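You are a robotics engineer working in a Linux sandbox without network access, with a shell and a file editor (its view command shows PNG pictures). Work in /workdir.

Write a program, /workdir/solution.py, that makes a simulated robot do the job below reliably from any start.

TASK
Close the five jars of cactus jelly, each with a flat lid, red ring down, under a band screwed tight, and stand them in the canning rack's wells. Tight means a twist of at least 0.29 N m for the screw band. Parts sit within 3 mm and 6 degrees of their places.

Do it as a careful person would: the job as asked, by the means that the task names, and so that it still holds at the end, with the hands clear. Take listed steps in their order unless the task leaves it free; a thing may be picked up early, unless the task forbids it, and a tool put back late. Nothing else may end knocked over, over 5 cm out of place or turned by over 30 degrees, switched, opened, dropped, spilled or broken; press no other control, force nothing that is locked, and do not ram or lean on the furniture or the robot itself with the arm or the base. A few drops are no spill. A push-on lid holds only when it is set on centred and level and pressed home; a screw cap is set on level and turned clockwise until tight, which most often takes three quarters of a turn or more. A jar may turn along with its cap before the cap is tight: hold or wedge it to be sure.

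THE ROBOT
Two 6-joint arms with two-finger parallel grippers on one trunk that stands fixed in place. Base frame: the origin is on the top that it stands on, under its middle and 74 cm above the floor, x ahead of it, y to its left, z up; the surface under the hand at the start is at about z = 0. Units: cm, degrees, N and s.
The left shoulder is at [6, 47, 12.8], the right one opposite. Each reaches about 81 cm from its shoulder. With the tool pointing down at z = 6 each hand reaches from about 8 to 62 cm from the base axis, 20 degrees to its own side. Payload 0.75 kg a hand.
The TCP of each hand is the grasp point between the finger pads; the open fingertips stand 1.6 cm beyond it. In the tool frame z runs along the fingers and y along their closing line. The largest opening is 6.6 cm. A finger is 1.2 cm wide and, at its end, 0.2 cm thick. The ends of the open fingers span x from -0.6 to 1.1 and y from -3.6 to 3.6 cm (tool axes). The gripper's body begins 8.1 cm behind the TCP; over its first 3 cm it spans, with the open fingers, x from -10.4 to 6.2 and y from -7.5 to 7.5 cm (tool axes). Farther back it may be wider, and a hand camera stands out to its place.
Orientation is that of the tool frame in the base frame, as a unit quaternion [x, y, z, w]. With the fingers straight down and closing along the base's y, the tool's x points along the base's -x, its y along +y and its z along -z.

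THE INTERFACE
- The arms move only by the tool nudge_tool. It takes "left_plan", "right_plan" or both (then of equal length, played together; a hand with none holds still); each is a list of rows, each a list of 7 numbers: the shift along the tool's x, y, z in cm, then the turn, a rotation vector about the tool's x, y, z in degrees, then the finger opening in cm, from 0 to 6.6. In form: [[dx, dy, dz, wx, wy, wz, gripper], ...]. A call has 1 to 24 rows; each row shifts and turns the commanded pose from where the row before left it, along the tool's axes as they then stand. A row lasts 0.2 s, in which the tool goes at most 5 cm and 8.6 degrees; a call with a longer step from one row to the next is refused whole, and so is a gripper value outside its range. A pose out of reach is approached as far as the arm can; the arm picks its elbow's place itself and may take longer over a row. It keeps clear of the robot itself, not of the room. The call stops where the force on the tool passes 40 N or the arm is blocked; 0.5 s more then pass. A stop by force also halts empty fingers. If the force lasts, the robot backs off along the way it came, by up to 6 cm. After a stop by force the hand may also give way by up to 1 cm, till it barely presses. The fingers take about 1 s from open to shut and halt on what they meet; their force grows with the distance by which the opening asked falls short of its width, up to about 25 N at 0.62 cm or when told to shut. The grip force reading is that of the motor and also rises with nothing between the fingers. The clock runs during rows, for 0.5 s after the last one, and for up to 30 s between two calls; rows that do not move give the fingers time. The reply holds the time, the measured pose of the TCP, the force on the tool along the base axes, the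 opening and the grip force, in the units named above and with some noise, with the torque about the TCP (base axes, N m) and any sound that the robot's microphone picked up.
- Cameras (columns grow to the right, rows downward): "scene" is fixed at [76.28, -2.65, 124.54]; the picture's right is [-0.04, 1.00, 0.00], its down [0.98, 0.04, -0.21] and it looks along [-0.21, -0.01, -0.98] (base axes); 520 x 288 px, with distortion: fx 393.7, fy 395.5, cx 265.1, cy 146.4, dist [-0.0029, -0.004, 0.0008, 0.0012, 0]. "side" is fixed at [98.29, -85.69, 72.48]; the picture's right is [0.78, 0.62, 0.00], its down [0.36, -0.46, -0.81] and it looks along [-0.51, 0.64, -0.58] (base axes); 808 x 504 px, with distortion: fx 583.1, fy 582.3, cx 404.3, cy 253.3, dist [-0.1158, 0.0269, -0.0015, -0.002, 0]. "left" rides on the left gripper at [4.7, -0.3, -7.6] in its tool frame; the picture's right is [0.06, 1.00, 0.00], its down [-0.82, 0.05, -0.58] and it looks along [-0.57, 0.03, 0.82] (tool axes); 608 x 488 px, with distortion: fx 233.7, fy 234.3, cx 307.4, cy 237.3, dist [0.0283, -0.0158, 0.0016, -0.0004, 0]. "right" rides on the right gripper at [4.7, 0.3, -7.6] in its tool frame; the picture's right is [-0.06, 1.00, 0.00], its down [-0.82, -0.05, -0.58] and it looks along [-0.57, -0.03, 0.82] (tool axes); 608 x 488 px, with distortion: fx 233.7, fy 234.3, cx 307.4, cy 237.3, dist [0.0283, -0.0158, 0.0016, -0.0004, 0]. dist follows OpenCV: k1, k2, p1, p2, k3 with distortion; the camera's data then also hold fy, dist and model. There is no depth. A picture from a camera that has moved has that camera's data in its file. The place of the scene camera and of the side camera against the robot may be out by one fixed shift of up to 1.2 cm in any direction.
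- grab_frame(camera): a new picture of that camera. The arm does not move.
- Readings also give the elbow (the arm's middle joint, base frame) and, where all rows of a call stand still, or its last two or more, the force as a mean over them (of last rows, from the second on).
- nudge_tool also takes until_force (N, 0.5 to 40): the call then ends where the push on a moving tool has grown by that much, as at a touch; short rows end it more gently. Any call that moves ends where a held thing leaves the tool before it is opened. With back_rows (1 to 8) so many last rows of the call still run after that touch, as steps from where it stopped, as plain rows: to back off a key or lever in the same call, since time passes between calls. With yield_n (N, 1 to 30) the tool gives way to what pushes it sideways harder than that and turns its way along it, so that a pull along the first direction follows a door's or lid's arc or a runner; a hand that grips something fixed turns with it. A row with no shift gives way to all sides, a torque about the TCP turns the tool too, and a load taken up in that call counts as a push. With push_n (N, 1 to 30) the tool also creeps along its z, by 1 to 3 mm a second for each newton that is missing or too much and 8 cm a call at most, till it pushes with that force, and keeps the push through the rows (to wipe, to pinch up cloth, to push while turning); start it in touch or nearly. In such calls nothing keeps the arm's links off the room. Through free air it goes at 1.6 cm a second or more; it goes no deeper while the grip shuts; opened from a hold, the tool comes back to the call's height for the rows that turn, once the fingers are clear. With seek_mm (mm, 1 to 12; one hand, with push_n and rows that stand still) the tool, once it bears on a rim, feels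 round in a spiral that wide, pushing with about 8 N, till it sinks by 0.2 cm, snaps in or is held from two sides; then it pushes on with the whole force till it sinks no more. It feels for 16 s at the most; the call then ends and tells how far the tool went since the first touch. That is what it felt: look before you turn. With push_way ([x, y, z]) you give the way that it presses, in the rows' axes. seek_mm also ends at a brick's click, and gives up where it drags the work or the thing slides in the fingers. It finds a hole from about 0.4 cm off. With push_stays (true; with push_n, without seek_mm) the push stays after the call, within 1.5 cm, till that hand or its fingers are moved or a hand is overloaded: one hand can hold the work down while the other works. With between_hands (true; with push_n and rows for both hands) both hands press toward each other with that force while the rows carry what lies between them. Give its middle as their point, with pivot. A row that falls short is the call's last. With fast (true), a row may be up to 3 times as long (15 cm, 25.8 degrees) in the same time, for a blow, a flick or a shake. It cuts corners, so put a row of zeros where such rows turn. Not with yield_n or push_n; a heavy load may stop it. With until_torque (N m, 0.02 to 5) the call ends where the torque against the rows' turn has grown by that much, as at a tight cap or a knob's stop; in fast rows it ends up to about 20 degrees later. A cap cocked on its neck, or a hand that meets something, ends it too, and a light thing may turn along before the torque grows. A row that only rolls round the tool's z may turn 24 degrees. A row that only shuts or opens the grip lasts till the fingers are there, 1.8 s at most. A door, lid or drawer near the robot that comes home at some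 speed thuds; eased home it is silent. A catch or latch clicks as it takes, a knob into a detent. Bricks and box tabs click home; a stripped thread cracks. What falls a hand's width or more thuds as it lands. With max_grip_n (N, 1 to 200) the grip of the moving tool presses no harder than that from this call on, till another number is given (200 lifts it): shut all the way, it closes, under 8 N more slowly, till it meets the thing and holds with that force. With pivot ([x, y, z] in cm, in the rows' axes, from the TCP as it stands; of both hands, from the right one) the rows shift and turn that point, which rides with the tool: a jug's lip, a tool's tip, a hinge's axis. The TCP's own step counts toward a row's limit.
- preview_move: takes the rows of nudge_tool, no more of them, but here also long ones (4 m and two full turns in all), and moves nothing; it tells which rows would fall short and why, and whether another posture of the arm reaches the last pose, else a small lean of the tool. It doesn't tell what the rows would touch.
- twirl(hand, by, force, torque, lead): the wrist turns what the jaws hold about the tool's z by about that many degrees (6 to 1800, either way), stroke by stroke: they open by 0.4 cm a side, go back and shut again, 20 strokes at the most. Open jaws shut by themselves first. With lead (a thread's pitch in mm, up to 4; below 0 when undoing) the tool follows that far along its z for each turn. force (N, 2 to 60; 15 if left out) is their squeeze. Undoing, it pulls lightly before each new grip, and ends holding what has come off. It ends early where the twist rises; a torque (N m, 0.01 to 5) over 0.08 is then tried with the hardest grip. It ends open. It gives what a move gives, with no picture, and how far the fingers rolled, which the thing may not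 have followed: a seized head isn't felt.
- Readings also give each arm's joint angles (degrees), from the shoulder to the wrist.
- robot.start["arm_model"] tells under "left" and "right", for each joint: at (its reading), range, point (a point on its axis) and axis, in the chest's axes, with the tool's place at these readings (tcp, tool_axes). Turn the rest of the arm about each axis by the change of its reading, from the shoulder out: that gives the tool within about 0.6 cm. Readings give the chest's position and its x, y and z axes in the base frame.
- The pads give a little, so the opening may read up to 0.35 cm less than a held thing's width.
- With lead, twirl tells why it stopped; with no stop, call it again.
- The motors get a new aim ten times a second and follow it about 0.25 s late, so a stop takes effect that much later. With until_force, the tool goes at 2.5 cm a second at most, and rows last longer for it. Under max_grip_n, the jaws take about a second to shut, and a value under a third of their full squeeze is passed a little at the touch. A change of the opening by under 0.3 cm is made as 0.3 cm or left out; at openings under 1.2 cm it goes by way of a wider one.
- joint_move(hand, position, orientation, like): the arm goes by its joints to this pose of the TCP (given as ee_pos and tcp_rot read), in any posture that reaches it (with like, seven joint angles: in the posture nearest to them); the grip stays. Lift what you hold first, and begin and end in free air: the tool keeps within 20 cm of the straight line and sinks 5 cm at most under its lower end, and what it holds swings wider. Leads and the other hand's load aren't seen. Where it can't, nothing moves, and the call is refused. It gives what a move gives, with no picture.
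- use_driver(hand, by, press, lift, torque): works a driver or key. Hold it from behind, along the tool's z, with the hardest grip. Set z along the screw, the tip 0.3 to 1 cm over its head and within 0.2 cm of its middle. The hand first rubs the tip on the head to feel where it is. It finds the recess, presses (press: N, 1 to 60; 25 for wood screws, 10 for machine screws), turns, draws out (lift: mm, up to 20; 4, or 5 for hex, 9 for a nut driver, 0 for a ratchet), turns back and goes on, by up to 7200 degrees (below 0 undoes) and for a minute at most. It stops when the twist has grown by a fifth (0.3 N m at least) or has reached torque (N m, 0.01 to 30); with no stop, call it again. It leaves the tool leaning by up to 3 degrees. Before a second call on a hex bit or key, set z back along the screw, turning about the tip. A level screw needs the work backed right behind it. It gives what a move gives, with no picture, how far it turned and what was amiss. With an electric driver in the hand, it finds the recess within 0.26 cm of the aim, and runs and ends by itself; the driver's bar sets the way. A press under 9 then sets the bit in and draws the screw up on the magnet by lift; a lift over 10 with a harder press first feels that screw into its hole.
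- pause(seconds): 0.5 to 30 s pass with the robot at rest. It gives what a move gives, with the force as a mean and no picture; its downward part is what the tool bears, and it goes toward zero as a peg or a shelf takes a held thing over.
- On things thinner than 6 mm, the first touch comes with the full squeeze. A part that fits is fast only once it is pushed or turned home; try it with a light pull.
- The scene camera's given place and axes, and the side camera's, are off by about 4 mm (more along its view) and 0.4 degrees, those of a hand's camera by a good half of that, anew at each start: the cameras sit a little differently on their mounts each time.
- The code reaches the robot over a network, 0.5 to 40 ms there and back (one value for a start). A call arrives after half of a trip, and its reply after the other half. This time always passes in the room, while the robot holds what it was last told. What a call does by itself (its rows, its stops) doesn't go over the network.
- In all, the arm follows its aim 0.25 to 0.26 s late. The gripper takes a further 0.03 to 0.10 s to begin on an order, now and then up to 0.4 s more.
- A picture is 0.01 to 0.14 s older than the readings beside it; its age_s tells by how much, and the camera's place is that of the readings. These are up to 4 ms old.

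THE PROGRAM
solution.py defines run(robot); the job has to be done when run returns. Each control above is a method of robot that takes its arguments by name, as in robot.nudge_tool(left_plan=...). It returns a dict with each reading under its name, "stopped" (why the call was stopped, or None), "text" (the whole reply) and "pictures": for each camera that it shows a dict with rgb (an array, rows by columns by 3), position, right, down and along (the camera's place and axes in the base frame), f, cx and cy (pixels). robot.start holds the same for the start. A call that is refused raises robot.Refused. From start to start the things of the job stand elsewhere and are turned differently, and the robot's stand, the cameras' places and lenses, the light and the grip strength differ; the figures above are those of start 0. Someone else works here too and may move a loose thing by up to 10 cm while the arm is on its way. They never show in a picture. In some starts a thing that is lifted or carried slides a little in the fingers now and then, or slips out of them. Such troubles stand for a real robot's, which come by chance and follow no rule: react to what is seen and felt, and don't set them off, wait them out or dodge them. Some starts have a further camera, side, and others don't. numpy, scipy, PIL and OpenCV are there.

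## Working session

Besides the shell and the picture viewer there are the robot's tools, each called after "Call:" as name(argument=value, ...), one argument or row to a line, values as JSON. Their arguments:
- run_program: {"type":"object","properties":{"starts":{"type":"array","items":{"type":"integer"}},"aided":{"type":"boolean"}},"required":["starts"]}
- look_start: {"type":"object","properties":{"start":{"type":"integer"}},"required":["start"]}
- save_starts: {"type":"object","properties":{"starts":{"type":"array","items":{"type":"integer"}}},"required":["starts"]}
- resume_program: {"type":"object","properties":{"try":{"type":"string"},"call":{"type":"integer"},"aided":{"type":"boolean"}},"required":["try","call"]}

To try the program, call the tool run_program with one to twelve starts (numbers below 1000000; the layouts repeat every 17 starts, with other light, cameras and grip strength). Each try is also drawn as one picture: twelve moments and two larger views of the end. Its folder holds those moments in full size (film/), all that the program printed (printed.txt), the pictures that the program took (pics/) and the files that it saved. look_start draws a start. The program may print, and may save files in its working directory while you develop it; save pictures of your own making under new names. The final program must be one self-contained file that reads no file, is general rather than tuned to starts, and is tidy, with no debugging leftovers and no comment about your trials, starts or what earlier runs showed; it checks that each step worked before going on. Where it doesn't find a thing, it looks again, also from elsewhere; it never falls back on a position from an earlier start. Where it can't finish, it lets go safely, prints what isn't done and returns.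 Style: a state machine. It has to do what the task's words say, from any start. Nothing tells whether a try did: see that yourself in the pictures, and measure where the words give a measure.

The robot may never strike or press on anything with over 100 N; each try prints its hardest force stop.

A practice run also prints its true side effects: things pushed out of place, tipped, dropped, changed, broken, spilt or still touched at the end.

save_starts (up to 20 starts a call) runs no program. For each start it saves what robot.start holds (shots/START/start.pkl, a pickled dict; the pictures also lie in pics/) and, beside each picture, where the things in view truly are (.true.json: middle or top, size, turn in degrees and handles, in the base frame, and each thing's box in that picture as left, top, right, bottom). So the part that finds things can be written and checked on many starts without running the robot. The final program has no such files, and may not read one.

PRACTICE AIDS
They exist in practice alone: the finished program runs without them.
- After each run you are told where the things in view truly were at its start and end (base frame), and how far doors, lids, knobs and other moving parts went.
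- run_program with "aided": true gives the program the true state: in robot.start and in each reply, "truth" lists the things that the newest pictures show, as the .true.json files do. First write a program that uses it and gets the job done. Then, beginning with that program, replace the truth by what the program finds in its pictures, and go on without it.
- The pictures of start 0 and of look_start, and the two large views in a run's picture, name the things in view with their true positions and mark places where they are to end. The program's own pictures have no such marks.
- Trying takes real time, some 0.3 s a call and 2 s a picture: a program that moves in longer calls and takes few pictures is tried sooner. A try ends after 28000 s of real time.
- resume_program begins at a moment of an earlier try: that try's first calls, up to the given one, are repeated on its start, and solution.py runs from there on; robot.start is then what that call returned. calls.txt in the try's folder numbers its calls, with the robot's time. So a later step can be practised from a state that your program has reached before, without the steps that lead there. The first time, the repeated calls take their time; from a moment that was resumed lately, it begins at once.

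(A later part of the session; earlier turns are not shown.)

```bash
cd /workdir && cat src/c_arm.py
```

```text
# ---------------------------------------------------------------- the arms

OPEN = 6.6
JOINTS = [0, 1, 3, 4, 5, 6]
BACKLASH = np.array([0.25, 0.2, 0.56, 0.1, 0.16, 0.33])
SOFTNESS = np.array([0.23, 0.23, 0.25, 0.0, 0.0, 0.0])  # degrees per N m
# How far off the readings may be: joint zeros (degrees), the arm's foot, the tool's place (cm) and its turn.
ERROR_SPREAD = np.array([0.01, 1.0, 1.0, 3.0, 3.0, 3.0, 0.01, 0.01, 0.5, 0.3, 0.3, 0.3, 0.4, 0.4, 0.4])


# The hand's bulk in the tool frame: rail, mount, camera and wrist, and one finger counted from its pad.
PALM = np.vstack([box((-2.5, 2.5), (-7.5, 7.5), (-8.1, -11.1)), box((-10.4, -6.0), (-2.2, 2.2), (-8.0, -12.0)),
                  box((3.2, 6.2), (-1.8, 1.8), (-7.6, -11.0)), box((-2.5, 2.5), (-2.5, 2.5), (-11.1, -22.5))])
FINGER = np.vstack([box((-2.0, 2.35), (0.75, 4.3), (-5.6, -8.0)), *(
    np.linspace(tip, root, 8) for tip, root in (([TIP_BACK, TIP_THICK, TIP_Z], [2.3, 3.3, -5.4]), ([TIP_BACK, 0, TIP_Z], [2.3, 0.7, -5.4]),
                                               ([TIP_FRONT, 0, TIP_Z], [-2.3, 0.6, -4.4]), ([TIP_FRONT, TIP_THICK, TIP_Z], [-2.3, 2.6, -5.4])))])
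# The links' undersides, from their joints: toward the next joint, along the joint's axis, and up.
UPPER_ARM = np.vstack([box((12.0, 30.0), (-2.2, 2.2), (-1.4, -1.4), 1.2), box((28.3, 28.3), (-4.7, 4.7), (-7.6, -1.4), 1.2)]) @ turn(EY, 11.3)
FOREARM = np.vstack([box((0.0, 6.0), (-5.1, 5.1), (-1.7, -1.7), 1.5), box((7.5, 30.0), (-2.4, 2.4), (-2.2, -2.2), 1.6)])
BERTH = 2.0  # the room that the arms like to keep round them


class Link:
    """The robot and its newest readings."""

    def __init__(self, robot):
        self.robot, self.reading = robot, robot.start
        self.count = 0  # DEV
        self.truth = robot.start.get("truth")  # DEV

    def call(self, name, **arguments):
        self.count += 1  # DEV
        try:
            reply = getattr(self.robot, name)(**arguments)
        except self.robot.Refused as refusal:
            raise Trouble(f"the robot refused a call ({refusal})") from refusal
        if "left_ee_pos" in reply:
            self.reading = reply
        self.truth = reply.get("truth") or self.truth  # DEV
        return reply


class Linkage:
    """An arm's kinematics, and the errors of its readings as far as its camera has shown them."""

    def __init__(self, start, hand):
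        model, chest, origin = start["arm_model"][hand], np.array(start["chest axes"]).T, start["chest position"]
        self.zero, self.limits = np.array(model["at"])[JOINTS], np.array(model["range"])[JOINTS]
        self.points = np.array(model["point"])[JOINTS] @ chest.T + origin
        self.axes = unit(np.array(model["axis"])[JOINTS] @ chest.T)
        u, _, v = np.linalg.svd(chest @ np.array(model["tool_axes"]).T)
        self.tool = chest @ model["tcp"] + origin, u @ v
        self.error = np.zeros(len(ERROR_SPREAD))
        self.sightings = []

    def chain(self, q):
        """The tool's pose as it is read at these angles, and each joint's place and axis."""
        rotation, shift, points, axes = np.eye(3), np.zeros(3), [], []
        for point, axis, angle in zip(self.points, self.axes, q - self.zero):
            points.append(rotation @ point + shift)
            axes.append(rotation @ axis)
            joint = turn(axis, angle)
            rotation, shift = rotation @ joint, shift + rotation @ (point - joint @ point)
        return rotation @ self.tool[0] + shift, rotation @ self.tool[1], np.array(points), np.array(axes)

    def true_chain(self, q):
        p, r, points, axes = self.chain(q + self.error[:6])
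        foot, shift, twist = self.error[6:].reshape(3, 3)
        return p + foot + r @ shift, r @ to_matrix(twist), points + foot, axes

    @staticmethod
    def jacobian(point, points, axes):
        return np.vstack([cross(axes, point - points).T * RADIAN, axes.T])

    def angles(self, reading, hand):
        """The joint angles, refined by the finer readings of the tool and the elbow."""
        rough = np.array(reading[hand + "_joint angles"])[JOINTS]
        p, r, points, axes = self.chain(rough)
        elbow = self.jacobian(points[2], points, axes)[:3] * [1, 1, 0, 0, 0, 0]
        seen = Rotation.from_quat(reading[hand + "_tcp_rot"]).as_matrix()
        misfit = np.r_[reading[hand + "_ee_pos"] - p, to_vector(seen @ r.T), reading[hand + "_elbow"] - points[2]]
        weight = 1 / np.repeat([0.01, 0.04, 0.015, 0.04, 0.04], 3)
        rows = np.vstack([self.jacobian(p, points, axes), elbow, np.eye(6)]) * weight[:, None]
        return rough + np.linalg.lstsq(rows, np.r_[misfit, np.zeros(6)] * weight, rcond=None)[0]

    def solve(self, p, r, q, point=np.zeros(3)):
        """Angles near q for a true pose, and the miss. With a straight wrist it may turn round the tool's point."""
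        q, goal = np.array(q, float), p + r @ point
        weight = np.array([50, 50, 50, 5, 5, 0.5])
        for _ in range(40):
            at, axes_now, points, axes = self.true_chain(q)
            at = at + axes_now @ point
            misfit = np.r_[goal - at, to_vector(r @ axes_now.T)]
            calm = np.eye(6)[3] * max(np.cos(q[4] * RADIAN), 0) ** 16 / 6
            rows = np.vstack([self.jacobian(at, points, axes) * weight[:, None], calm, 0.02 * np.eye(6)])
            step = np.linalg.lstsq(rows, np.r_[misfit * weight, -calm @ q, np.zeros(6)], rcond=None)[0]
            q = np.clip(q + step / max(1, np.abs(step).max() / 15), *(self.limits + [3, -3]).T)
            if np.abs(step).max() < 0.005:
                break
        return q, size(misfit * [1, 1, 1, 0.1, 0.1, 0.02])

    def calibrate(self):
        """Finds the errors under which all sightings of each part agree, with level tops at their usual heights."""
        heights = dict(sighting[1:3] for sighting in self.sightings)
        keys, count, places = list(heights), len(self.error), {}
        for slack in (10.0, 4.0, 2.0, 2.0, 2.0):
            chains = {q: self.true_chain(np.array(q)) for q in {sighting[0] for sighting in self.sightings}}
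            basis, rows, misfits = np.eye(count + 3 * len(keys)), [], []
            for q, key, _, eye, centre, normal in self.sightings:
                p, r, points, axes = chains[q]
                at, up, sight, column = p + r @ centre, r @ normal, r @ (centre - eye), count + 3 * keys.index(key)
                row, weight = np.zeros((5, len(basis))), np.eye(5) / 0.05
                row[:3, :count] = np.c_[self.jacobian(at, points, axes)[:3], np.eye(3), r, cross(r.T, at - p).T * RADIAN]
                row[3:, :count] = np.c_[cross(axes, up).T, np.zeros((3, 6)), cross(r.T, up).T][:2] * RADIAN
                row[:3, column:column + 3] = -np.eye(3)
                far = max(size(sight), 15)
                weight[:3, :3] = np.vstack([spokes(unit(sight), 4)[:2] / (0.0025 * far), unit(sight) / (0.0007 * far ** 2)])
                rows.append(weight @ row)
                misfits.append(weight @ np.r_[places.setdefault(key, at) - at, -up[:2]])
            rows = np.vstack([*rows, basis[count + 2::3] / 0.1])
            misfits = np.concatenate([*misfits, [(heights[key] - places[key][2]) / 0.1 for key in keys]])
            weighted, prior = rows.T / (1 + (misfits / slack) ** 2), basis[:count] / ERROR_SPREAD[:, None]
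            step = np.linalg.solve(weighted @ rows + prior.T @ prior, weighted @ misfits - prior.T @ (self.error / ERROR_SPREAD))
            self.error = self.error + step[:count]
            places = {key: places[key] + shift for key, shift in zip(keys, step[count:].reshape(-1, 3))}
        self.fitness = np.median(np.abs(misfits[:5 * len(self.sightings)].reshape(-1, 5)), 0)  # DEV
        return places


class Arm:
    """Moves one hand by true poses, making up for the joints' friction, and takes its pictures."""

    def __init__(self, link, hand, room):
        start = link.robot.start
        self.link, self.hand, self.room, self.model = link, hand, room, Linkage(start, hand)
        self.shoulder, self.opening, self.load, self.held = self.model.points[1], OPEN, 0.0, None
        self.known, self.camera_errors, self.astray = (None, None), [], False
        self.restart()
        p, r = self.model.chain(self.q)[:2]
        mounted = Shot(start["pictures"][hand])
        mounted.move(-r.T @ p, r.T)
        self.mount = mounted.origin, mounted.axes

    def read(self, name):
        return np.array(self.link.reading[f"{self.hand}_{name}"])

    @property
    def q(self):
        if self.known[0] is not self.link.reading:
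            self.known = self.link.reading, self.model.angles(self.link.reading, self.hand)
        return self.known[1]

    @property
    def pose(self):
        return self.model.true_chain(self.q)[:2]

    @property
    def width(self):
        return float(self.read("gripper_width"))

    @property
    def carried(self):
        return self.held.moved(*self.pose)

    @property
    def gripping(self):
        return self.width > max(self.opening + 0.08, 0.3)

    def touches(self, part):
        """Whether both fingers bear on a part that is given in the tool frame."""
        face = np.vstack([np.linspace([x, 0, TIP_Z], [1.9 * x - 0.5, 0.16, 0], 4) for x in (TIP_FRONT, 0.4, TIP_BACK)])
        return all(-1.3 < part.distance((face + EY * self.width / 2) * [1, side, 1]).min() < 0.35 for side in (1, -1))

    def hold(self, part, load=0.0):
        p, r = self.pose
        self.held, self.load = part.moved(-r.T @ p, r.T), load

    def restart(self):
        """After a stop the robot's command is where the tool stands."""
        self.command, self.bias, self.aim, self.anchor = self.model.chain(self.q)[:2], np.zeros(6), self.pose, PAD

    def facing(self, p):
        return bearing(np.asarray(p) - self.shoulder)

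    def play(self, rows, **options):
        for first in range(0, len(rows), 24):
            plan = [[float(v) for v in row] for row in rows[first:first + 24]]
            reply = self.link.call("nudge_tool", **{self.hand + "_plan": plan}, **options)
            self.astray = self.astray or any("out of reach" in name for name in reply)
            if any("out of reach" in name for name in reply): print("  !", self.link.count, [v for k, v in reply.items() if "reach" in k])  # DEV
            if reply["stopped"]: print("  ! stop", self.link.count, [l for l in reply["text"].split("\n") if l.startswith(self.hand + "_") and l[len(self.hand) + 1] in "ecg" or ":" not in l[:22]], len(plan))  # DEV
            if reply["stopped"]:
                self.restart()
                raise Trouble(reply["stopped"].split(";")[0])

    def send(self, commands):
        """Commands one set of joint angles after the other."""
        rows = []
        for command in commands:
            (p0, r0), (p, r) = self.command, self.model.chain(command)[:2]
            spin = to_vector(r0.T @ r)
            n = int(max(1, np.ceil(size(p - p0) / 4.9), np.ceil(size(spin) / 8.5)))
            rows += [[*((r0 @ to_matrix(spin * i / n)).T @ (p - p0) / n), *(spin / n), self.opening] for i in range(n)]
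            self.command = p, r
        self.play(rows)

    def lead(self, q, way, push=0.0):
        """How far the joints' command has to be ahead for them to move this way and push down with this force."""
        p, r, points, axes = self.model.chain(q)
        levers = [self.model.jacobian(at, points, axes)[2] / RADIAN / 100 for at in (p, points[2], points[4], p - 10 * r[:, 2])]
        torque = levers[0] * (self.load - push)
        burden = np.eye(6)[1] * (sum(levers[1:]) + 0.12 * torque)
        sag = 1.25 * burden + 0.9 * np.eye(6)[1] + SOFTNESS * torque * [1, 0.35, 1, 1, 1, 1]
        return self.bias + sag + way * (BACKLASH + 0.5 * np.abs(burden))

    def track(self, path, learn=True):
        """Follows joint angles; each joint is led by its backlash, in the way that it is moving."""
        path = np.vstack([self.q, path])
        ways = np.clip(np.diff(path, axis=0) * (len(path) - 1) / 0.06, -1, 1)
        commands = [q + self.lead(q, way) for q, way in zip(path, np.vstack([ways[0], ways]))]
        self.send(commands[int(len(ways) == 1):])
        if learn:
            miss = path[-1] - self.q
            self.bias = np.clip(self.bias + (abs(ways[-1]) > 0.9) * np.where(abs(miss) > 0.25, 0.8, 0.5) * miss, -2.5, 2.5)

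    def put(self, point, at, r=None, step=2.0, spin_step=6.0, exact=None, learn=True):
        """Takes a point of the tool straight to a place, and to within exact cm if that is given."""
        q, (p0, r0), r = self.q, self.pose, self.aim[1] if r is None else r
        spin, first, path = to_vector(r0.T @ r), p0 + r0 @ point, []
        n = int(max(1, np.ceil(size(at - first) / step), np.ceil(size(spin) / spin_step)))
        for share in np.arange(1, n + 1) / n:
            axes = r0 @ to_matrix(spin * share)
            q, miss = self.model.solve(first + share * (at - first) - axes @ point, axes, q, point)
            if miss > (0.4 if share == 1 else 2.0):
                raise Trouble(f"the {self.hand} hand does not reach {at.round()}")
            path.append(q)
        self.track(path, learn)
        self.aim, self.anchor = (at - r @ point, r), point
        if exact:
            self.settle(point, exact)

    def shift(self, by, **options):
        self.put(self.anchor, self.aim[0] + self.aim[1] @ self.anchor + by, **options)

    def settle(self, point, exact):
        """Trims the pose with as few joints as will do, since each joint that moves lands a little off."""
        weight, before = 1 / np.repeat([0.03, 0.4], 3), np.inf
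        for _ in range(5):
            p, r, points, axes = self.model.true_chain(self.q)
            goal_p, goal_r = self.model.true_chain(self.model.solve(*self.aim, self.q, point)[0])[:2]
            misfit = np.r_[goal_p + goal_r @ point - p - r @ point, to_vector(goal_r @ r.T)]
            if size(misfit[:3]) < exact and size(misfit[3:]) < 1 or size(misfit[:3]) > max(0.3, 0.85 * before):
                return
            before, choices = size(misfit[:3]), []
            for base, shoulder, elbow, roll in itertools.product((0, 1), repeat=4):
                rows = self.model.jacobian(p + r @ point, points, axes) * weight[:, None] * [base, shoulder, elbow, 1, 1, roll]
                step = np.linalg.solve(rows.T @ rows + 0.3 * np.eye(6), rows.T @ (misfit * weight))
                cost = size(rows @ step - misfit * weight) ** 2 + size(0.08 * rows) ** 2 + 0.3 * step @ step
                choices.append((cost, step))
            self.track([self.q + min(choices, key=lambda choice: choice[0])[1]])

    def posture(self, point, at, r, near=None):
        """Joint angles, elbow up and not stretched, that put a point of the tool at a place; None if there are none."""
        if near is None:
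            base = self.model.zero[0] + self.model.axes[0, 2] * (self.facing(at) - self.facing(self.model.tool[0]))
            near = [base, 10, 80, 0, 90 - angle_between(r[:, 2], -UP), 0]
        q, miss = self.model.solve(at - r @ point, r, near, point)
        return q if miss < 0.25 and q[2] > 27 else None

    def bulk(self, q):
        """Points that fill the arm's links, the hand and what it holds."""
        p, r, points, axes = self.model.true_chain(q)
        finger = FINGER + [0, self.opening / 2, 0]
        tool = np.vstack([PALM, finger, finger * [1, -1, 1], *([self.held.outline()] if self.held else [])])
        links = [points[first] + shape @ np.array([way, axes[1], cross(way, axes[1])]) for first, shape, way in
                 ((1, UPPER_ARM, unit(points[2] - points[1])), (2, FOREARM, unit(points[4] - points[2])))]
        return np.vstack([p + tool @ r.T, *links])

    def room_at(self, q, spare=()):
        return -np.inf if q is None else self.room.distance(self.bulk(q), spare)

    def raised(self, q, level):
        """The posture lifted, and drawn in as far as it must be, till the hand is above a level."""
        (p, r), rise = self.model.true_chain(q)[:2], level - self.bulk(q)[:-len(UPPER_ARM) - len(FOREARM), 2].min()
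        for pull in (0.0, 0.3, 0.6, 1.0) if rise > 0 else ():
            lifted = self.posture(np.zeros(3), p + rise * (UP - pull * heading(self.facing(p))), r, q)
            if lifted is not None:
                return lifted
        return q

    def stages(self, q0, q1, step):
        """Into how many steps of this length the move between two postures falls."""
        (p0, r0), (p1, r1) = self.model.true_chain(q0)[:2], self.model.true_chain(q1)[:2]
        spin = max(size(to_vector(r0.T @ r1)), np.abs(q1 - q0).max())
        return int(np.ceil(max(size(p1 - p0) / step, spin / (1.8 * step))))

    def route(self, start, goal, spare):
        """The lowest way between two postures that has room, as the postures at its corners."""
        routes = []
        for level in (0.0, 4.0, 6.2, 9.0, 13.2, 17.0, 22.0, 29.0):
            corners = [start, self.raised(start, level), self.raised(goal, level), goal]
            path = np.vstack([np.linspace(a, b, self.stages(a, b, 2.5) + 1) for a, b in zip(corners, corners[1:])])
            gaps = np.array([self.room_at(q, spare) for q in path])
            steps = 0.4 * np.arange(len(path)) - 0.6
            wanted = np.minimum(BERTH, np.minimum(gaps[0] + steps, gaps[-1] + steps[::-1]))
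            routes.append((np.min(gaps - wanted), corners))
            if routes[-1][0] >= 0:
                break
        spare_room, corners = max(routes, key=lambda route: route[0])
        if spare_room < 0: print("  ! tight route", self.hand, round(spare_room, 2))  # DEV
        if spare_room < -BERTH:
            raise Trouble(f"there is no free way for the {self.hand} arm")
        return corners

    def travel(self, point, at, r, spare=(), exact=None):
        """Takes a point of the tool to a place, round what is in the way, starting and stopping gently."""
        goal = self.posture(point, at, r)
        if goal is None:
            raise Trouble(f"the {self.hand} hand does not reach {at.round()}")
        if self.astray:
            self.astray = False
            self.link.call("joint_move", hand=self.hand, position=self.read("ee_pos").tolist(),
                           orientation=self.read("tcp_rot").tolist(), like=self.read("joint angles").tolist())
            self.restart()
        corners = self.route(self.q, goal, spare)
        for a, b in zip(corners, corners[1:]):
            count = self.stages(a, b, 2.0 if self.load else 3.5)
            stops = np.linspace(a, b, int(np.ceil(count / 19)) + 1)
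            for first, last in zip(stops, stops[1:]):
                speeds = np.r_[0.3, 0.7, np.ones(int(np.ceil(count / (len(stops) - 1))) - 1), 0.6, 0.25]
                self.track(first + np.outer(np.cumsum(speeds) / speeds.sum(), last - first))
        self.aim, self.anchor = (at - r @ point, r), point
        if exact:
            self.settle(point, exact)

    def view(self, place, distance, pitch, roll=0.0, yaw=0.0, study_fingers=False):
        """A picture of a place from this distance; the hand leans out farther where it must."""
        aside = np.copysign(0.5 * distance + 1.5, -self.held.centre[1] - 1) if self.held else 0.0
        point = np.array([4.7 - 0.14 * distance, aside, 0.99 * distance - 7.6])
        for more in range(0, 50, 7):
            r = attitude(self.facing(place) + yaw, pitch + more, roll)
            if self.room_at(self.posture(point, place, r)) > 0.5 * BERTH:
                self.travel(point, place, r)
                shot = self.look(study_fingers)
                if self.held:
                    shot.hide(self.carried.outline(), 4)
                return shot
        raise Trouble(f"the {self.hand} camera gets no view of {place.round()}")

    def park(self):
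        """Draws the hand back above the arm's own side of the top."""
        at = at_height(self.shoulder, 24.0) + 30.0 * EX
        if size(self.pose[0] - at) > 5:
            self.travel(PAD, at, attitude(0.0, 15.0))

    def fingers(self, *openings, force=200.0):
        self.opening = openings[-1]
        self.play([[0, 0, 0, 0, 0, 0, opening] for opening in openings], max_grip_n=force)
        return self.width

    def open(self):
        """The gripper leaves out small changes, so from a light grip it opens by way of a narrower aim."""
        for detour, force in (([], 200.0), ([OPEN - 0.5], 4.0), ([OPEN - 0.5], 200.0)):
            if self.opening < OPEN or self.width < OPEN - 0.06 or self.read("finger_force") > 2.5:
                self.fingers(*detour, OPEN, force=force)

    def let_go(self, opening=OPEN):
        self.held, self.load = None, 0.0
        if opening < OPEN:
            self.fingers(opening)
        else:
            self.open()

    def withdraw(self):
        """Lifts the hand off whatever it was at."""
        self.aim = self.pose
        if not self.held:
            self.let_go(OPEN if self.opening > 3 else 2.6)
        if self.aim[0][2] < 15 or self.room_at(self.q) < 1:
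            self.shift(4.5 * UP, step=0.7, learn=False)

    def release(self):
        """The last resort: what is held is lowered till it touches, and let go."""
        with suppress(Trouble):
            if self.held:
                down = 2.0 * self.pose[1][2]
                self.play([[*-down, 0, 0, 0, self.opening]] * int(self.pose[0][2] / 2), until_force=15.0)
        with suppress(Trouble):
            self.let_go(OPEN if self.opening > 3 else 2.6)
            self.play([[0, 0, -2.0, 0, 0, 0, self.opening]] * 3)

    def look(self, study_fingers=False):
        """A picture of the hand camera, placed in the true frame."""
        shot = Shot(self.link.call("grab_frame", camera=self.hand)["pictures"][self.hand])
        r = shot.axes.T @ self.mount[1]
        p, (at, axes_now, points, axes) = shot.origin - r @ self.mount[0], self.model.chain(self.q)
        rows, drift = self.model.jacobian(at, points, axes), np.r_[p - at, to_vector(r @ axes_now.T)]
        shot.q = self.q + np.linalg.solve(rows.T @ rows + 0.01 * np.eye(6), rows.T @ drift)
        shot.origin, shot.axes = self.mount
        if study_fingers:
            self.camera_errors.append(camera_error(shot, self.width, np.zeros(3)))
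        best = sorted(self.camera_errors, key=lambda error: -error[1])[:5]
        shot.origin = shot.origin + (np.median([error[0] for error in best], 0) if best else 0)
        shot.hide_fingers(np.zeros(3), np.eye(3), self.width)
        shot.tool = np.zeros(3), np.eye(3)
        self.place(shot)
        keep(self, shot)  # DEV
        return shot

    def place(self, shot):
        """Puts a shot where the newest calibration has it."""
        (p0, r0), (p, r) = shot.tool, self.model.true_chain(shot.q)[:2]
        shot.move(p - r @ r0.T @ p0, r @ r0.T)
        shot.tool = p, r

    def note(self, shot, key, height, seen):
        p, r = shot.tool
        self.model.sightings.append((tuple(shot.q), key, height, (shot.origin - p) @ r, (seen.centre - p) @ r, seen.normal @ r))
```

```bash
cd /workdir && sed -n 1,400p src/f_job.py
```

```text
# ---------------------------------------------------------------- the job

JAR_HEIGHT, CLOSED_HEIGHT = BULK["jar"][1], BULK["closed jar"][1]
LID_RISE = 0.19  # a seated lid's top above the rim
JAR_WEIGHT, LID_SQUEEZE = 4.0, 9.0  # N
KINDS = ("jar", "lid", "band")  # in the order in which they are put together
TIGHT = 0.29  # N m
MOST_TROUBLES, MOST_SETBACKS = 40, 8  # in all, and without any progress between them
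NECK_GRIP, BAND_GRIP = 1.4, 1.7  # below the top of an open jar, and of a closed one
ROOT_PITCHES, YAWS = (32.0, 44.0, 54.0, 62.0, 72.0), (0, 10, -10, 20, -20, 30, -30)
PRESS_POINT, PRESS_OPENING = np.array([0.2, 0.0, TIP_Z]), 6.25
# Views for calibration: ahead, aside, distance, pitch, roll and yaw.
VIEWS = [(-6, -6, 28, 0, 0, 0), (-4, 6, 26, 0, 60, 0), (0, 0, 24, 5, 130, 0), (0, -3, 24, 10, 60, 0), (8, 0, 26, 30, 0, 0),
         (0, -3, 24, 15, -60, 0), (-2, 2, 24, 5, -130, 0), (-3, -2, 22, 22, -55, 35), (-2, -3, 22, 28, 0, -30)]


class Grip:
    """Where a point of the tool goes, counted from the top of a part, and how the tool is turned.

    Its stops are the places that it passes there: how far ahead, and how far up."""

    def __init__(self, point, offset, r, stops=((0.0, 0.0), (-3.0, 3.0))):
        self.point, self.offset, self.r = point, offset, r
        self.ahead = unit(cross(r[:, 1], UP))
        self.stops = [offset + ahead * self.ahead + up * UP for ahead, up in stops]


def lid_grips(yaw, normal, height):
    """A lid is wider than the fingertips open, so they come down beyond its middle and draw back round it."""
    for off, pitch in itertools.product((0, 20, -20, 40, -40), (28, 36, 44, 16)):
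        tilt = swing(UP, normal)
        r = tilt @ attitude(yaw + off, pitch)
        depth = np.clip(height - 3.3 * abs(r[2, 1]) + 0.05, 0.3, 1.25)
        beyond_middle = (depth - 0.1) * np.tan((pitch + 11.3) * RADIAN) - 0.2
        yield Grip(HEEL, tilt @ (beyond_middle * heading(yaw + off) - depth * UP), r, ((0.0, 0.0), (1.7, 0.0), (1.7, 3.0)))


def band_grips(yaw, normal):
    """A band is pinched by its wall."""
    for off, pitch, side in itertools.product((0, 25, -25, 50, -50), (15, 3, 27), (1, -1)):
        r = swing(UP, normal) @ attitude(yaw + off, pitch)
        yield Grip(PAD, -side * 3.25 * r[:, 1] - (0.55 - 0.5 * np.sin(pitch * RADIAN)) * normal, r)


def neck_grips(yaw, pitch):
    return [Grip(PAD, -NECK_GRIP * UP, attitude(yaw + off, pitch)) for off in YAWS]


def root_grips(yaw, pitch):
    """A closed jar is wider than the fingertips open, so they come down beyond it and their roots take its band."""
    return [Grip(ROOT, -BAND_GRIP * UP, attitude(yaw + off, pitch), ((0.0, 0.0), (0.0, 4.6))) for off in YAWS]


def crowding(gap):
    """The cost of having no more room than this."""
    return np.exp(-1.5 * np.maximum(gap, -5.0))


def levelled(r, held):
    """The tool's axes, turned so that what it holds is level."""
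    return swing(r @ held.normal, UP) @ r


def seen_well(part, quality=0.4):
    return part.quality > quality and part.shown > 0.3


class Work(Part):
    """The jar that is being closed: the kind of part that is uppermost on it, and how far its band has been turned."""

    def __init__(self, centre, closed=False):
        super().__init__("jar", centre)
        self.top, self.strokes, self.tight = "band" if closed else "jar", int(closed), closed


class Job:
    """The states of the job. Each does one step, checks it, and gives the state that comes next."""

    def __init__(self, robot):
        self.link, self.room = Link(robot), Room(Shot(robot.start["pictures"]["scene"]))
        self.arms = self.left, self.right = [Arm(self.link, hand, self.room) for hand in ("left", "right")]
        self.busy = self.left  # the arm that worked last
        self.station = None  # the spot of the mat where the jars are closed
        self.work = None
        self.stowed = {}  # the closed jars, by their wells
        self.free_twists = []  # what it takes to turn a band that is still loose
        self.troubles = self.setbacks = 0

    def run(self, state):
        while state:
            checkpoint(self, state)  # DEV
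            try:
                state = state()
            except Trouble as trouble:
                state = self.recover(trouble)

    @property
    def change(self):
        """A step that has failed is tried again from another side."""
        return (0, 0, 12, -12, 22, -22)[self.setbacks % 6]

    # ------------------------------------------------------------ looking

    def make_way_for(self, arm):
        """One arm works at a time; the other waits on its own side."""
        (self.left if arm is self.right else self.right).park()
        self.busy = arm
        return arm

    def scene(self):
        return Shot(self.link.call("grab_frame", camera="scene")["pictures"]["scene"])

    def domain(self, arm):
        """The fixture that an arm takes its parts from, and their kinds."""
        return (self.room.mat, ("lid", "band")) if arm is self.left else (self.room.board, ("jar",))

    def loose(self, kind):
        return [part for part in self.room.of_kind(kind) if part is not self.work]

    def missing(self, kind):
        """How many parts of a kind must be lying loose without being known."""
        used = self.work is not None and KINDS.index(kind) <= KINDS.index(self.work.top)
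        held = sum(arm.held.kind in (kind, "closed jar") for arm in self.arms if arm.held)
        return WELLS - len(self.stowed) - used - held - len(self.loose(kind))

    def notice(self, shot, kinds):
        """Takes note of the loose parts that a picture shows near by. One too many is one that has been moved."""
        self.room.hide_card(shot)
        taken = [jar for jar in (self.work, *self.stowed.values()) if jar]
        found = [part for part in parts_in(shot, kinds, USUAL_TOP[kinds[0]] - 0.5) if part.shown > 0.55
                 and size(part.centre - shot.origin) < 40 and all(apart(part.centre, jar.centre) > 6 for jar in taken)]
        new = [part for part in found if all(apart(part.centre, known.centre) > 3.5 for known in self.loose(part.kind))]
        for part in found:
            self.room.learn(part)
        for part in new:
            tell(self, "new", part)  # DEV
            unseen = [known for known in self.loose(part.kind) if known not in found and apart(known.centre, part.centre) < 12]
            if unseen and self.missing(part.kind) < 0:
                self.room.forget(min(unseen, key=lambda known: apart(known.centre, part.centre)))

    def search(self, arm):
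        """Looks over an arm's side of the top, from place after place, till all its parts are known."""
        fixture, kinds = self.domain(arm)
        for ahead, aside in ((0, 0), (8, -9), (8, 9), (-10, 9), (-10, -9), (0, -22), (0, 22)):
            if max(map(self.missing, kinds)) > 0:
                place = fixture.world([ahead, aside, USUAL_TOP[kinds[0]]])
                self.notice(self.make_way_for(arm).view(place, 22, 15, yaw=self.change), kinds)

    def calibrate(self, arm):
        """Learns the errors of an arm's readings. Gives the rack and the parts as that arm sees them."""
        room, (fixture, kinds) = self.room, self.domain(arm)
        axes = turn(UP, arm.facing(fixture.origin))
        middle = at_height(arm.shoulder, USUAL_TOP[kinds[0]]) + min(apart(arm.shoulder, fixture.origin), 45) * axes[:, 0]
        shots = [arm.view(middle + axes @ [ahead, aside, 0], *pose, study_fingers=True) for ahead, aside, *pose in VIEWS]
        for shot in shots:
            room.hide_card(shot)
        adjust(arm, shots, kinds)
        rack = room.rack
        for distance, pitch in ((24, 25), (20, 46)):
            shot = arm.view(at_height(rack.origin, WELL_HEIGHT), distance, pitch)
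            rack = find_rack(shot, rack, 4.0)
            for k, well in wells_in(shot, rack).items():
                arm.note(shot, ("well", k), WELL_HEIGHT, well)
        places = arm.model.calibrate()
        wells = {key[1]: at for key, at in places.items() if key[0] == "well"}
        if len(wells) < 3:
            raise Trouble("the rack's wells are not seen")
        log("calibrated", arm.hand, len(arm.model.sightings), arm.model.error, arm.model.fitness, len(wells), rack.yaw)  # DEV
        arm.park()
        return rack_through(wells, np.ones(len(wells)), rack), [Part(key[0], at) for key, at in places.items() if key[0] in kinds]

    def join_frames(self, seen):
        """Each arm tells how far off the rack is, though not quite which way; together they tell where it is."""
        def misfit(x):
            return [apart(x, arm.shoulder) - apart(rack.origin, arm.shoulder) for arm, (rack, _) in seen.items()]

        origin = at_height(least_squares(misfit, self.room.rack.origin[:2]).x, 0.0)
        log("scene shift", origin - self.room.rack.origin, origin)  # DEV
        self.room.shift(origin - self.room.rack.origin)
        for arm, (rack, parts) in seen.items():
            error = arm.facing(origin) - arm.facing(rack.origin)
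            arm.model.error[0] += error * arm.model.axes[0, 2]
            for part in parts:
                self.room.learn(part.moved(arm.shoulder - turn(UP, error) @ arm.shoulder, turn(UP, error)))
            self.room.rack = Spot(*origin[:2], rack.yaw + error)
            log("  ", arm.hand, "%.2f %.2f" % (error, self.room.rack.yaw))  # DEV

    def examine(self, shot, part, reach=2.5):
        """Finds a part again in a picture from close by. Where it is gone, notes what is seen instead."""
        found = locate_tilted(shot, locate(shot, part.kind, part.centre, part.normal, reach, 0.6 * reach, 8.0))
        self.room.forget(part)
        tell(self, "examine", found)  # DEV
        if seen_well(found) and abs(found.centre[2] - part.centre[2]) < 1.8:
            if reach < 2 or kind_by_colour(shot, found.centre, found.normal) in (part.kind, None):
                return self.room.learn(found)
        self.notice(shot, ("jar",) if part.kind == "jar" else ("lid", "band"))
        raise Trouble(f"the {part.kind} is not where it was")

    def measure_hold(self, arm, shot):
        """Finds how a part sits in the fingers, where it may have slid or swivelled, and masks it in the picture."""
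        (p, r), held, fits = shot.tool, arm.held, []
        guess = held.moved(p, r)
        searches = [partial(locate_held, shot, held, 0.6, 6), partial(locate_held, shot, held, 1.5, 36)]
        if held.kind in ("lid", "band"):
            searches.insert(0, lambda: locate(shot, held.kind, guess.centre, guess.normal, 1.2, 0.8, 10.0).moved(-r.T @ p, r.T))
        for search in searches:
            found = search()
            log("hold", found.kind, "q %.2f %.2f" % (found.quality, found.shown), "moved", r @ (found.centre - held.centre), "%.1f" % angle_between(found.normal, held.normal), "w", arm.width, arm.read("finger_force"), "ahead/up", ((r @ (found.centre - HEEL)) @ np.array([cross(r[:, 1], UP), UP]).T), arm.touches(found))  # DEV
            fits += [found] if seen_well(found, 0.3) and arm.touches(found) else []
            if fits and fits[-1].quality > 0.45:
                break
        if fits:
            arm.held = max(fits, key=lambda fit: fit.quality - 0.04 * size(fit.centre - held.centre))
            tell(self, "hold", arm.held.moved(p, r))  # DEV
            shot.hide(arm.held.moved(p, r).outline(), 4)
        return bool(fits)

    def check_hold(self, arm):
        shot = arm.look()
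        if not (arm.gripping and (self.measure_hold(arm, shot) or arm.load)):
            raise Trouble(f"the {arm.held.kind} does not sit in the fingers as it should")
        return shot

    def top_of_work(self, arm):
        """The part that is uppermost on the jar in work, which may have been moved."""
        jar, others = self.work, [*self.stowed.values(), *self.loose("jar")]
        for distance, pitch in ((15, 20), (26, 15)):
            shot = arm.view(jar.centre, distance, pitch, yaw=self.change)
            self.room.hide_card(shot)
            tops = [top for top in parts_in(shot, KINDS, jar.centre[2] + 0.4) if abs(top.centre[2] - jar.centre[2]) < 2.5
                    and apart(top.centre, jar.centre) < 12 and all(apart(top.centre, other.centre) > 5 for other in others)]
            if tops:
                top = min(tops, key=lambda top: apart(top.centre, jar.centre))
                log("work shows", top.kind, "off %.2f rise %.2f lean %.1f" % (apart(top.centre, jar.centre), top.centre[2] - jar.centre[2], top.lean))  # DEV
                tell(self, "top", top)  # DEV
                return top, shot
        if self.setbacks > 2:
            self.room.forget(self.work)
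            self.work = None
        raise Trouble("the jar in work is not seen")

    # ------------------------------------------------------------ planning

    def room_for(self, arm, part, grip, spare=()):
        """How much room an arm has in a grip, and on the last bit of the way to it."""
        return min(arm.room_at(arm.posture(grip.point, part.centre + stop, grip.r), (part, *spare)) for stop in grip.stops)

    def best_grip(self, arm, parts, grips, spare=(), enough=0.75 * BERTH):
        """The first of these parts and its grips that has enough room, or else the one with the most."""
        tried = []
        for part in parts:
            for grip in grips(part):
                tried.append((self.room_for(arm, part, grip, spare), part, grip))
                if tried[-1][0] > enough:
                    return part, grip
        gap, part, grip = max(tried, key=lambda option: option[0], default=(-1, None, None))
        log("  ! little room", arm.hand, "%.2f" % gap)  # DEV
        if gap < 0:
            raise Trouble(f"the {arm.hand} hand has no room to take the next part" if tried else "a part is missing")
        return part, grip

    def jar_in(self, well):
        return Part("closed jar", at_height(wells_of(self.room.rack)[well], RACK_FLOOR + CLOSED_HEIGHT))

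    def waiting_jars(self):
        """The open jars in the order in which they are taken: those that crowd the rack go first."""
        return sorted(self.loose("jar"), key=lambda jar: apart(jar.centre, self.room.rack.origin))

    def gaps_round(self, jar):
        """By arm and pitch, the room in each grip on a closed jar: to the card, each well's jar and each waiting jar."""
        others, tables = [*map(self.jar_in, range(WELLS)), *self.waiting_jars()], {}
        for arm, pitch in itertools.product((self.left, self.right), ROOT_PITCHES):
            table = [np.full(1 + len(others), -np.inf)]
            for grip in root_grips(arm.facing(jar.centre), pitch):
                postures = [arm.posture(grip.point, jar.centre + stop, grip.r) for stop in grip.stops]
                if all(q is not None for q in postures):
                    points = np.vstack([arm.bulk(q) for q in postures])
                    gaps = [self.room.card_distance(points) - 0.5, *(other.distance(points).min() + 0.3 for other in others)]
                    table.append(np.minimum(gaps, min(min(0.12 * (q[2] - 22), 1.0 + 0.1 * abs(q[4])) for q in postures)))
            tables[arm, pitch] = np.array(table)
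        return tables

    def next_move(self, closed_jar, stands_in):
        """Plans the least crowded way to fill the rack, and gives its first move: the well, the arm and its pitch.

        A jar that neither arm can take all the way is handed over in a well that both reach."""
        free, waiting = set(range(WELLS)) - set(self.stowed), 1 + WELLS + np.arange(len(self.waiting_jars()))
        places = {well: self.gaps_round(self.jar_in(well)) for well in free}
        places.update(here=self.gaps_round(closed_jar), station=self.gaps_round(Part("closed jar", self.station + CLOSED_HEIGHT * UP)))

        @cache
        def move(source, well, filled):
            standing = [0, *(1 + k for k in (*self.stowed, *filled)), *waiting[len(filled):]]
            costs = {(arm, pitch): 0.1 + 0.002 * pitch + sum(crowding(places[end][arm, pitch][:, standing].min(1).max()) for end in (source, well))
                     for arm, pitch in places[well]}
            way = min(costs, key=costs.get)
            return 0.0 if source == "here" and well == stands_in else costs[way], well, *way

        def filling(well, filled):
            source = "station" if filled else "here"
            ways = [[move(source, well, filled)]] + [[move(source, via, filled), move(via, well, filled)] for via in free - filled - {well, stands_in if not filled else None}]
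            return min(ways, key=cost)

        def cost(moves):
            return sum(step[0] for step in moves)

        plan = min(([step for n, well in enumerate(order) for step in filling(well, frozenset(order[:n]))]
                    for order in itertools.permutations(free)), key=cost)
        log("plan", [("%.2f" % c, w, a.hand[0], int(p)) for c, w, a, p in plan])  # DEV
        return plan[0][1:]

    def room_to_deliver(self, arm, spot, pitch):
        jar = Part("jar", spot + JAR_HEIGHT * UP)
        return max(self.room_for(arm, jar, grip, self.room.parts) for grip in neck_grips(arm.facing(spot), pitch)[:5])

    def station_cost(self, spot):
        if self.left.posture(PAD, spot + 17 * UP, attitude(self.left.facing(spot))) is None:
            return np.inf
        lids = sorted(apart(lid.centre, spot) for lid in self.loose("lid")) + [np.inf] * 2
        gaps = [2 * (lids[0] - 6.5), lids[1] - 10.5, max(self.room_to_deliver(self.right, spot, pitch) for pitch in (40, 50))]
        return crowding(np.array(gaps)).sum() + 0.1 * len(self.bands_near(spot))

    def bands_near(self, spot):
        return [band for band in self.loose("band") if apart(band.centre, spot) < 8.5]

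    def free_spot(self):
        """The spot of the mat with the most room round it."""
        spots = self.room.mat.world(box(*np.outer(np.array(MAT_SIZE) / 2 - 4.6, [-1, 1]), (MAT_TOP, MAT_TOP)))
        others = [self.station, self.station + 2 * EY, *(part.centre for part in self.room.parts)]
        return max(spots, key=lambda spot: min(11.0, *(apart(spot, at) for at in others))
                   - 0.03 * abs(apart(spot, self.left.shoulder) - 42))

    def carrying_attitude(self, arm, place):
        """The tool's axes for setting down what it holds, from the side that has room; level, if it can be held so."""
        r = arm.pose[1] if arm.held.kind == "closed jar" else levelled(arm.pose[1], arm.held)
        yaw = arm.facing(place) - bearing(cross(r[:, 1], UP))
        top = place + BULK[arm.held.kind][1] * UP
        held, arm.held = arm.held, None
        gaps = {off: arm.room_at(arm.posture(held.centre, top, turn(UP, yaw + off) @ r), [self.work]) for off in (*YAWS, 40, -40)}
        arm.held = held
        return turn(UP, yaw + max(gaps, key=lambda off: min(gaps[off], BERTH))) @ r

    # ------------------------------------------------------------ getting ready

    def survey(self):
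        for arm in (self.right, self.left):
            arm.park()
        self.room.fit(self.scene())
        self.join_frames({arm: self.calibrate(arm) for arm in self.arms})
        for arm in self.arms:
            self.search(arm)
        return self.choose_station

    def choose_station(self):
        """The jars are closed near the corner of the mat that both hands reach; the mat keeps them from turning."""
        corner = np.array([3.8, 3.8, 0.0]) - np.array([*MAT_SIZE, 0.0]) / 2
        spots = [self.room.mat.world(corner + [x, y, MAT_TOP]) for x in (0, 1.5, 3.5, 6) for y in (0, 2)]
        self.station = min(spots, key=self.station_cost)
        log("station", self.station, len(self.room.parts))  # DEV
        return self.next_step

    def next_step(self):
        """Goes on with the jar in work, or else makes room for the next one and fetches it."""
        if self.work:
            return self.inspect_station
        if len(self.stowed) == WELLS or not self.loose("jar"):
            return self.finish
        if self.left.held and self.left.held.kind == "band":
            return self.put_aside
        for band in self.bands_near(self.station):
            if not self.left.held:
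                return partial(self.take_band, band, self.put_aside)
        crowded = any(apart(lid.centre, self.station) < 14 for lid in self.loose("lid"))
        return self.take_lid if crowded and not self.left.held else self.take_jar

    def set_down(self, arm, spot):
        """Stands what an arm holds on a spot and takes the hand away. Gives the part as it then stands."""
        def top(r):
            return spot - UP * ((np.vstack([arm.held.outline(), FINGER]) - arm.held.centre) @ r[2]).min()

        kind, r = arm.held.kind, self.carrying_attitude(arm, spot)
        arm.travel(arm.held.centre, top(r) + 3 * UP, r)
        if kind != "closed jar" and self.measure_hold(arm, arm.look()):
            r = levelled(r, arm.held)
        arm.put(arm.held.centre, top(r) + 0.6 * UP, r, step=0.8, exact=0.2)
        arm.put(arm.held.centre, top(r) + (0.1 - 0.09 * arm.load) * UP, step=0.25, learn=False)
        self.leave(arm)
        return Part(kind, spot + BULK[kind][1] * UP)

    @staticmethod
    def leave(arm):
        """Lets go of what has been set down, and takes the fingers off it the way they came."""
        kind, ahead = arm.held.kind, unit(cross(arm.aim[1][:, 1], UP))
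        if arm.load:
            arm.load = 0.0
            arm.shift(0.1 * UP, learn=False)
        arm.let_go(2.0 if kind == "band" else OPEN)
        way = {"jar": -2.5 * ahead, "lid": 1.5 * ahead}.get(kind, 1.5 * UP)
```

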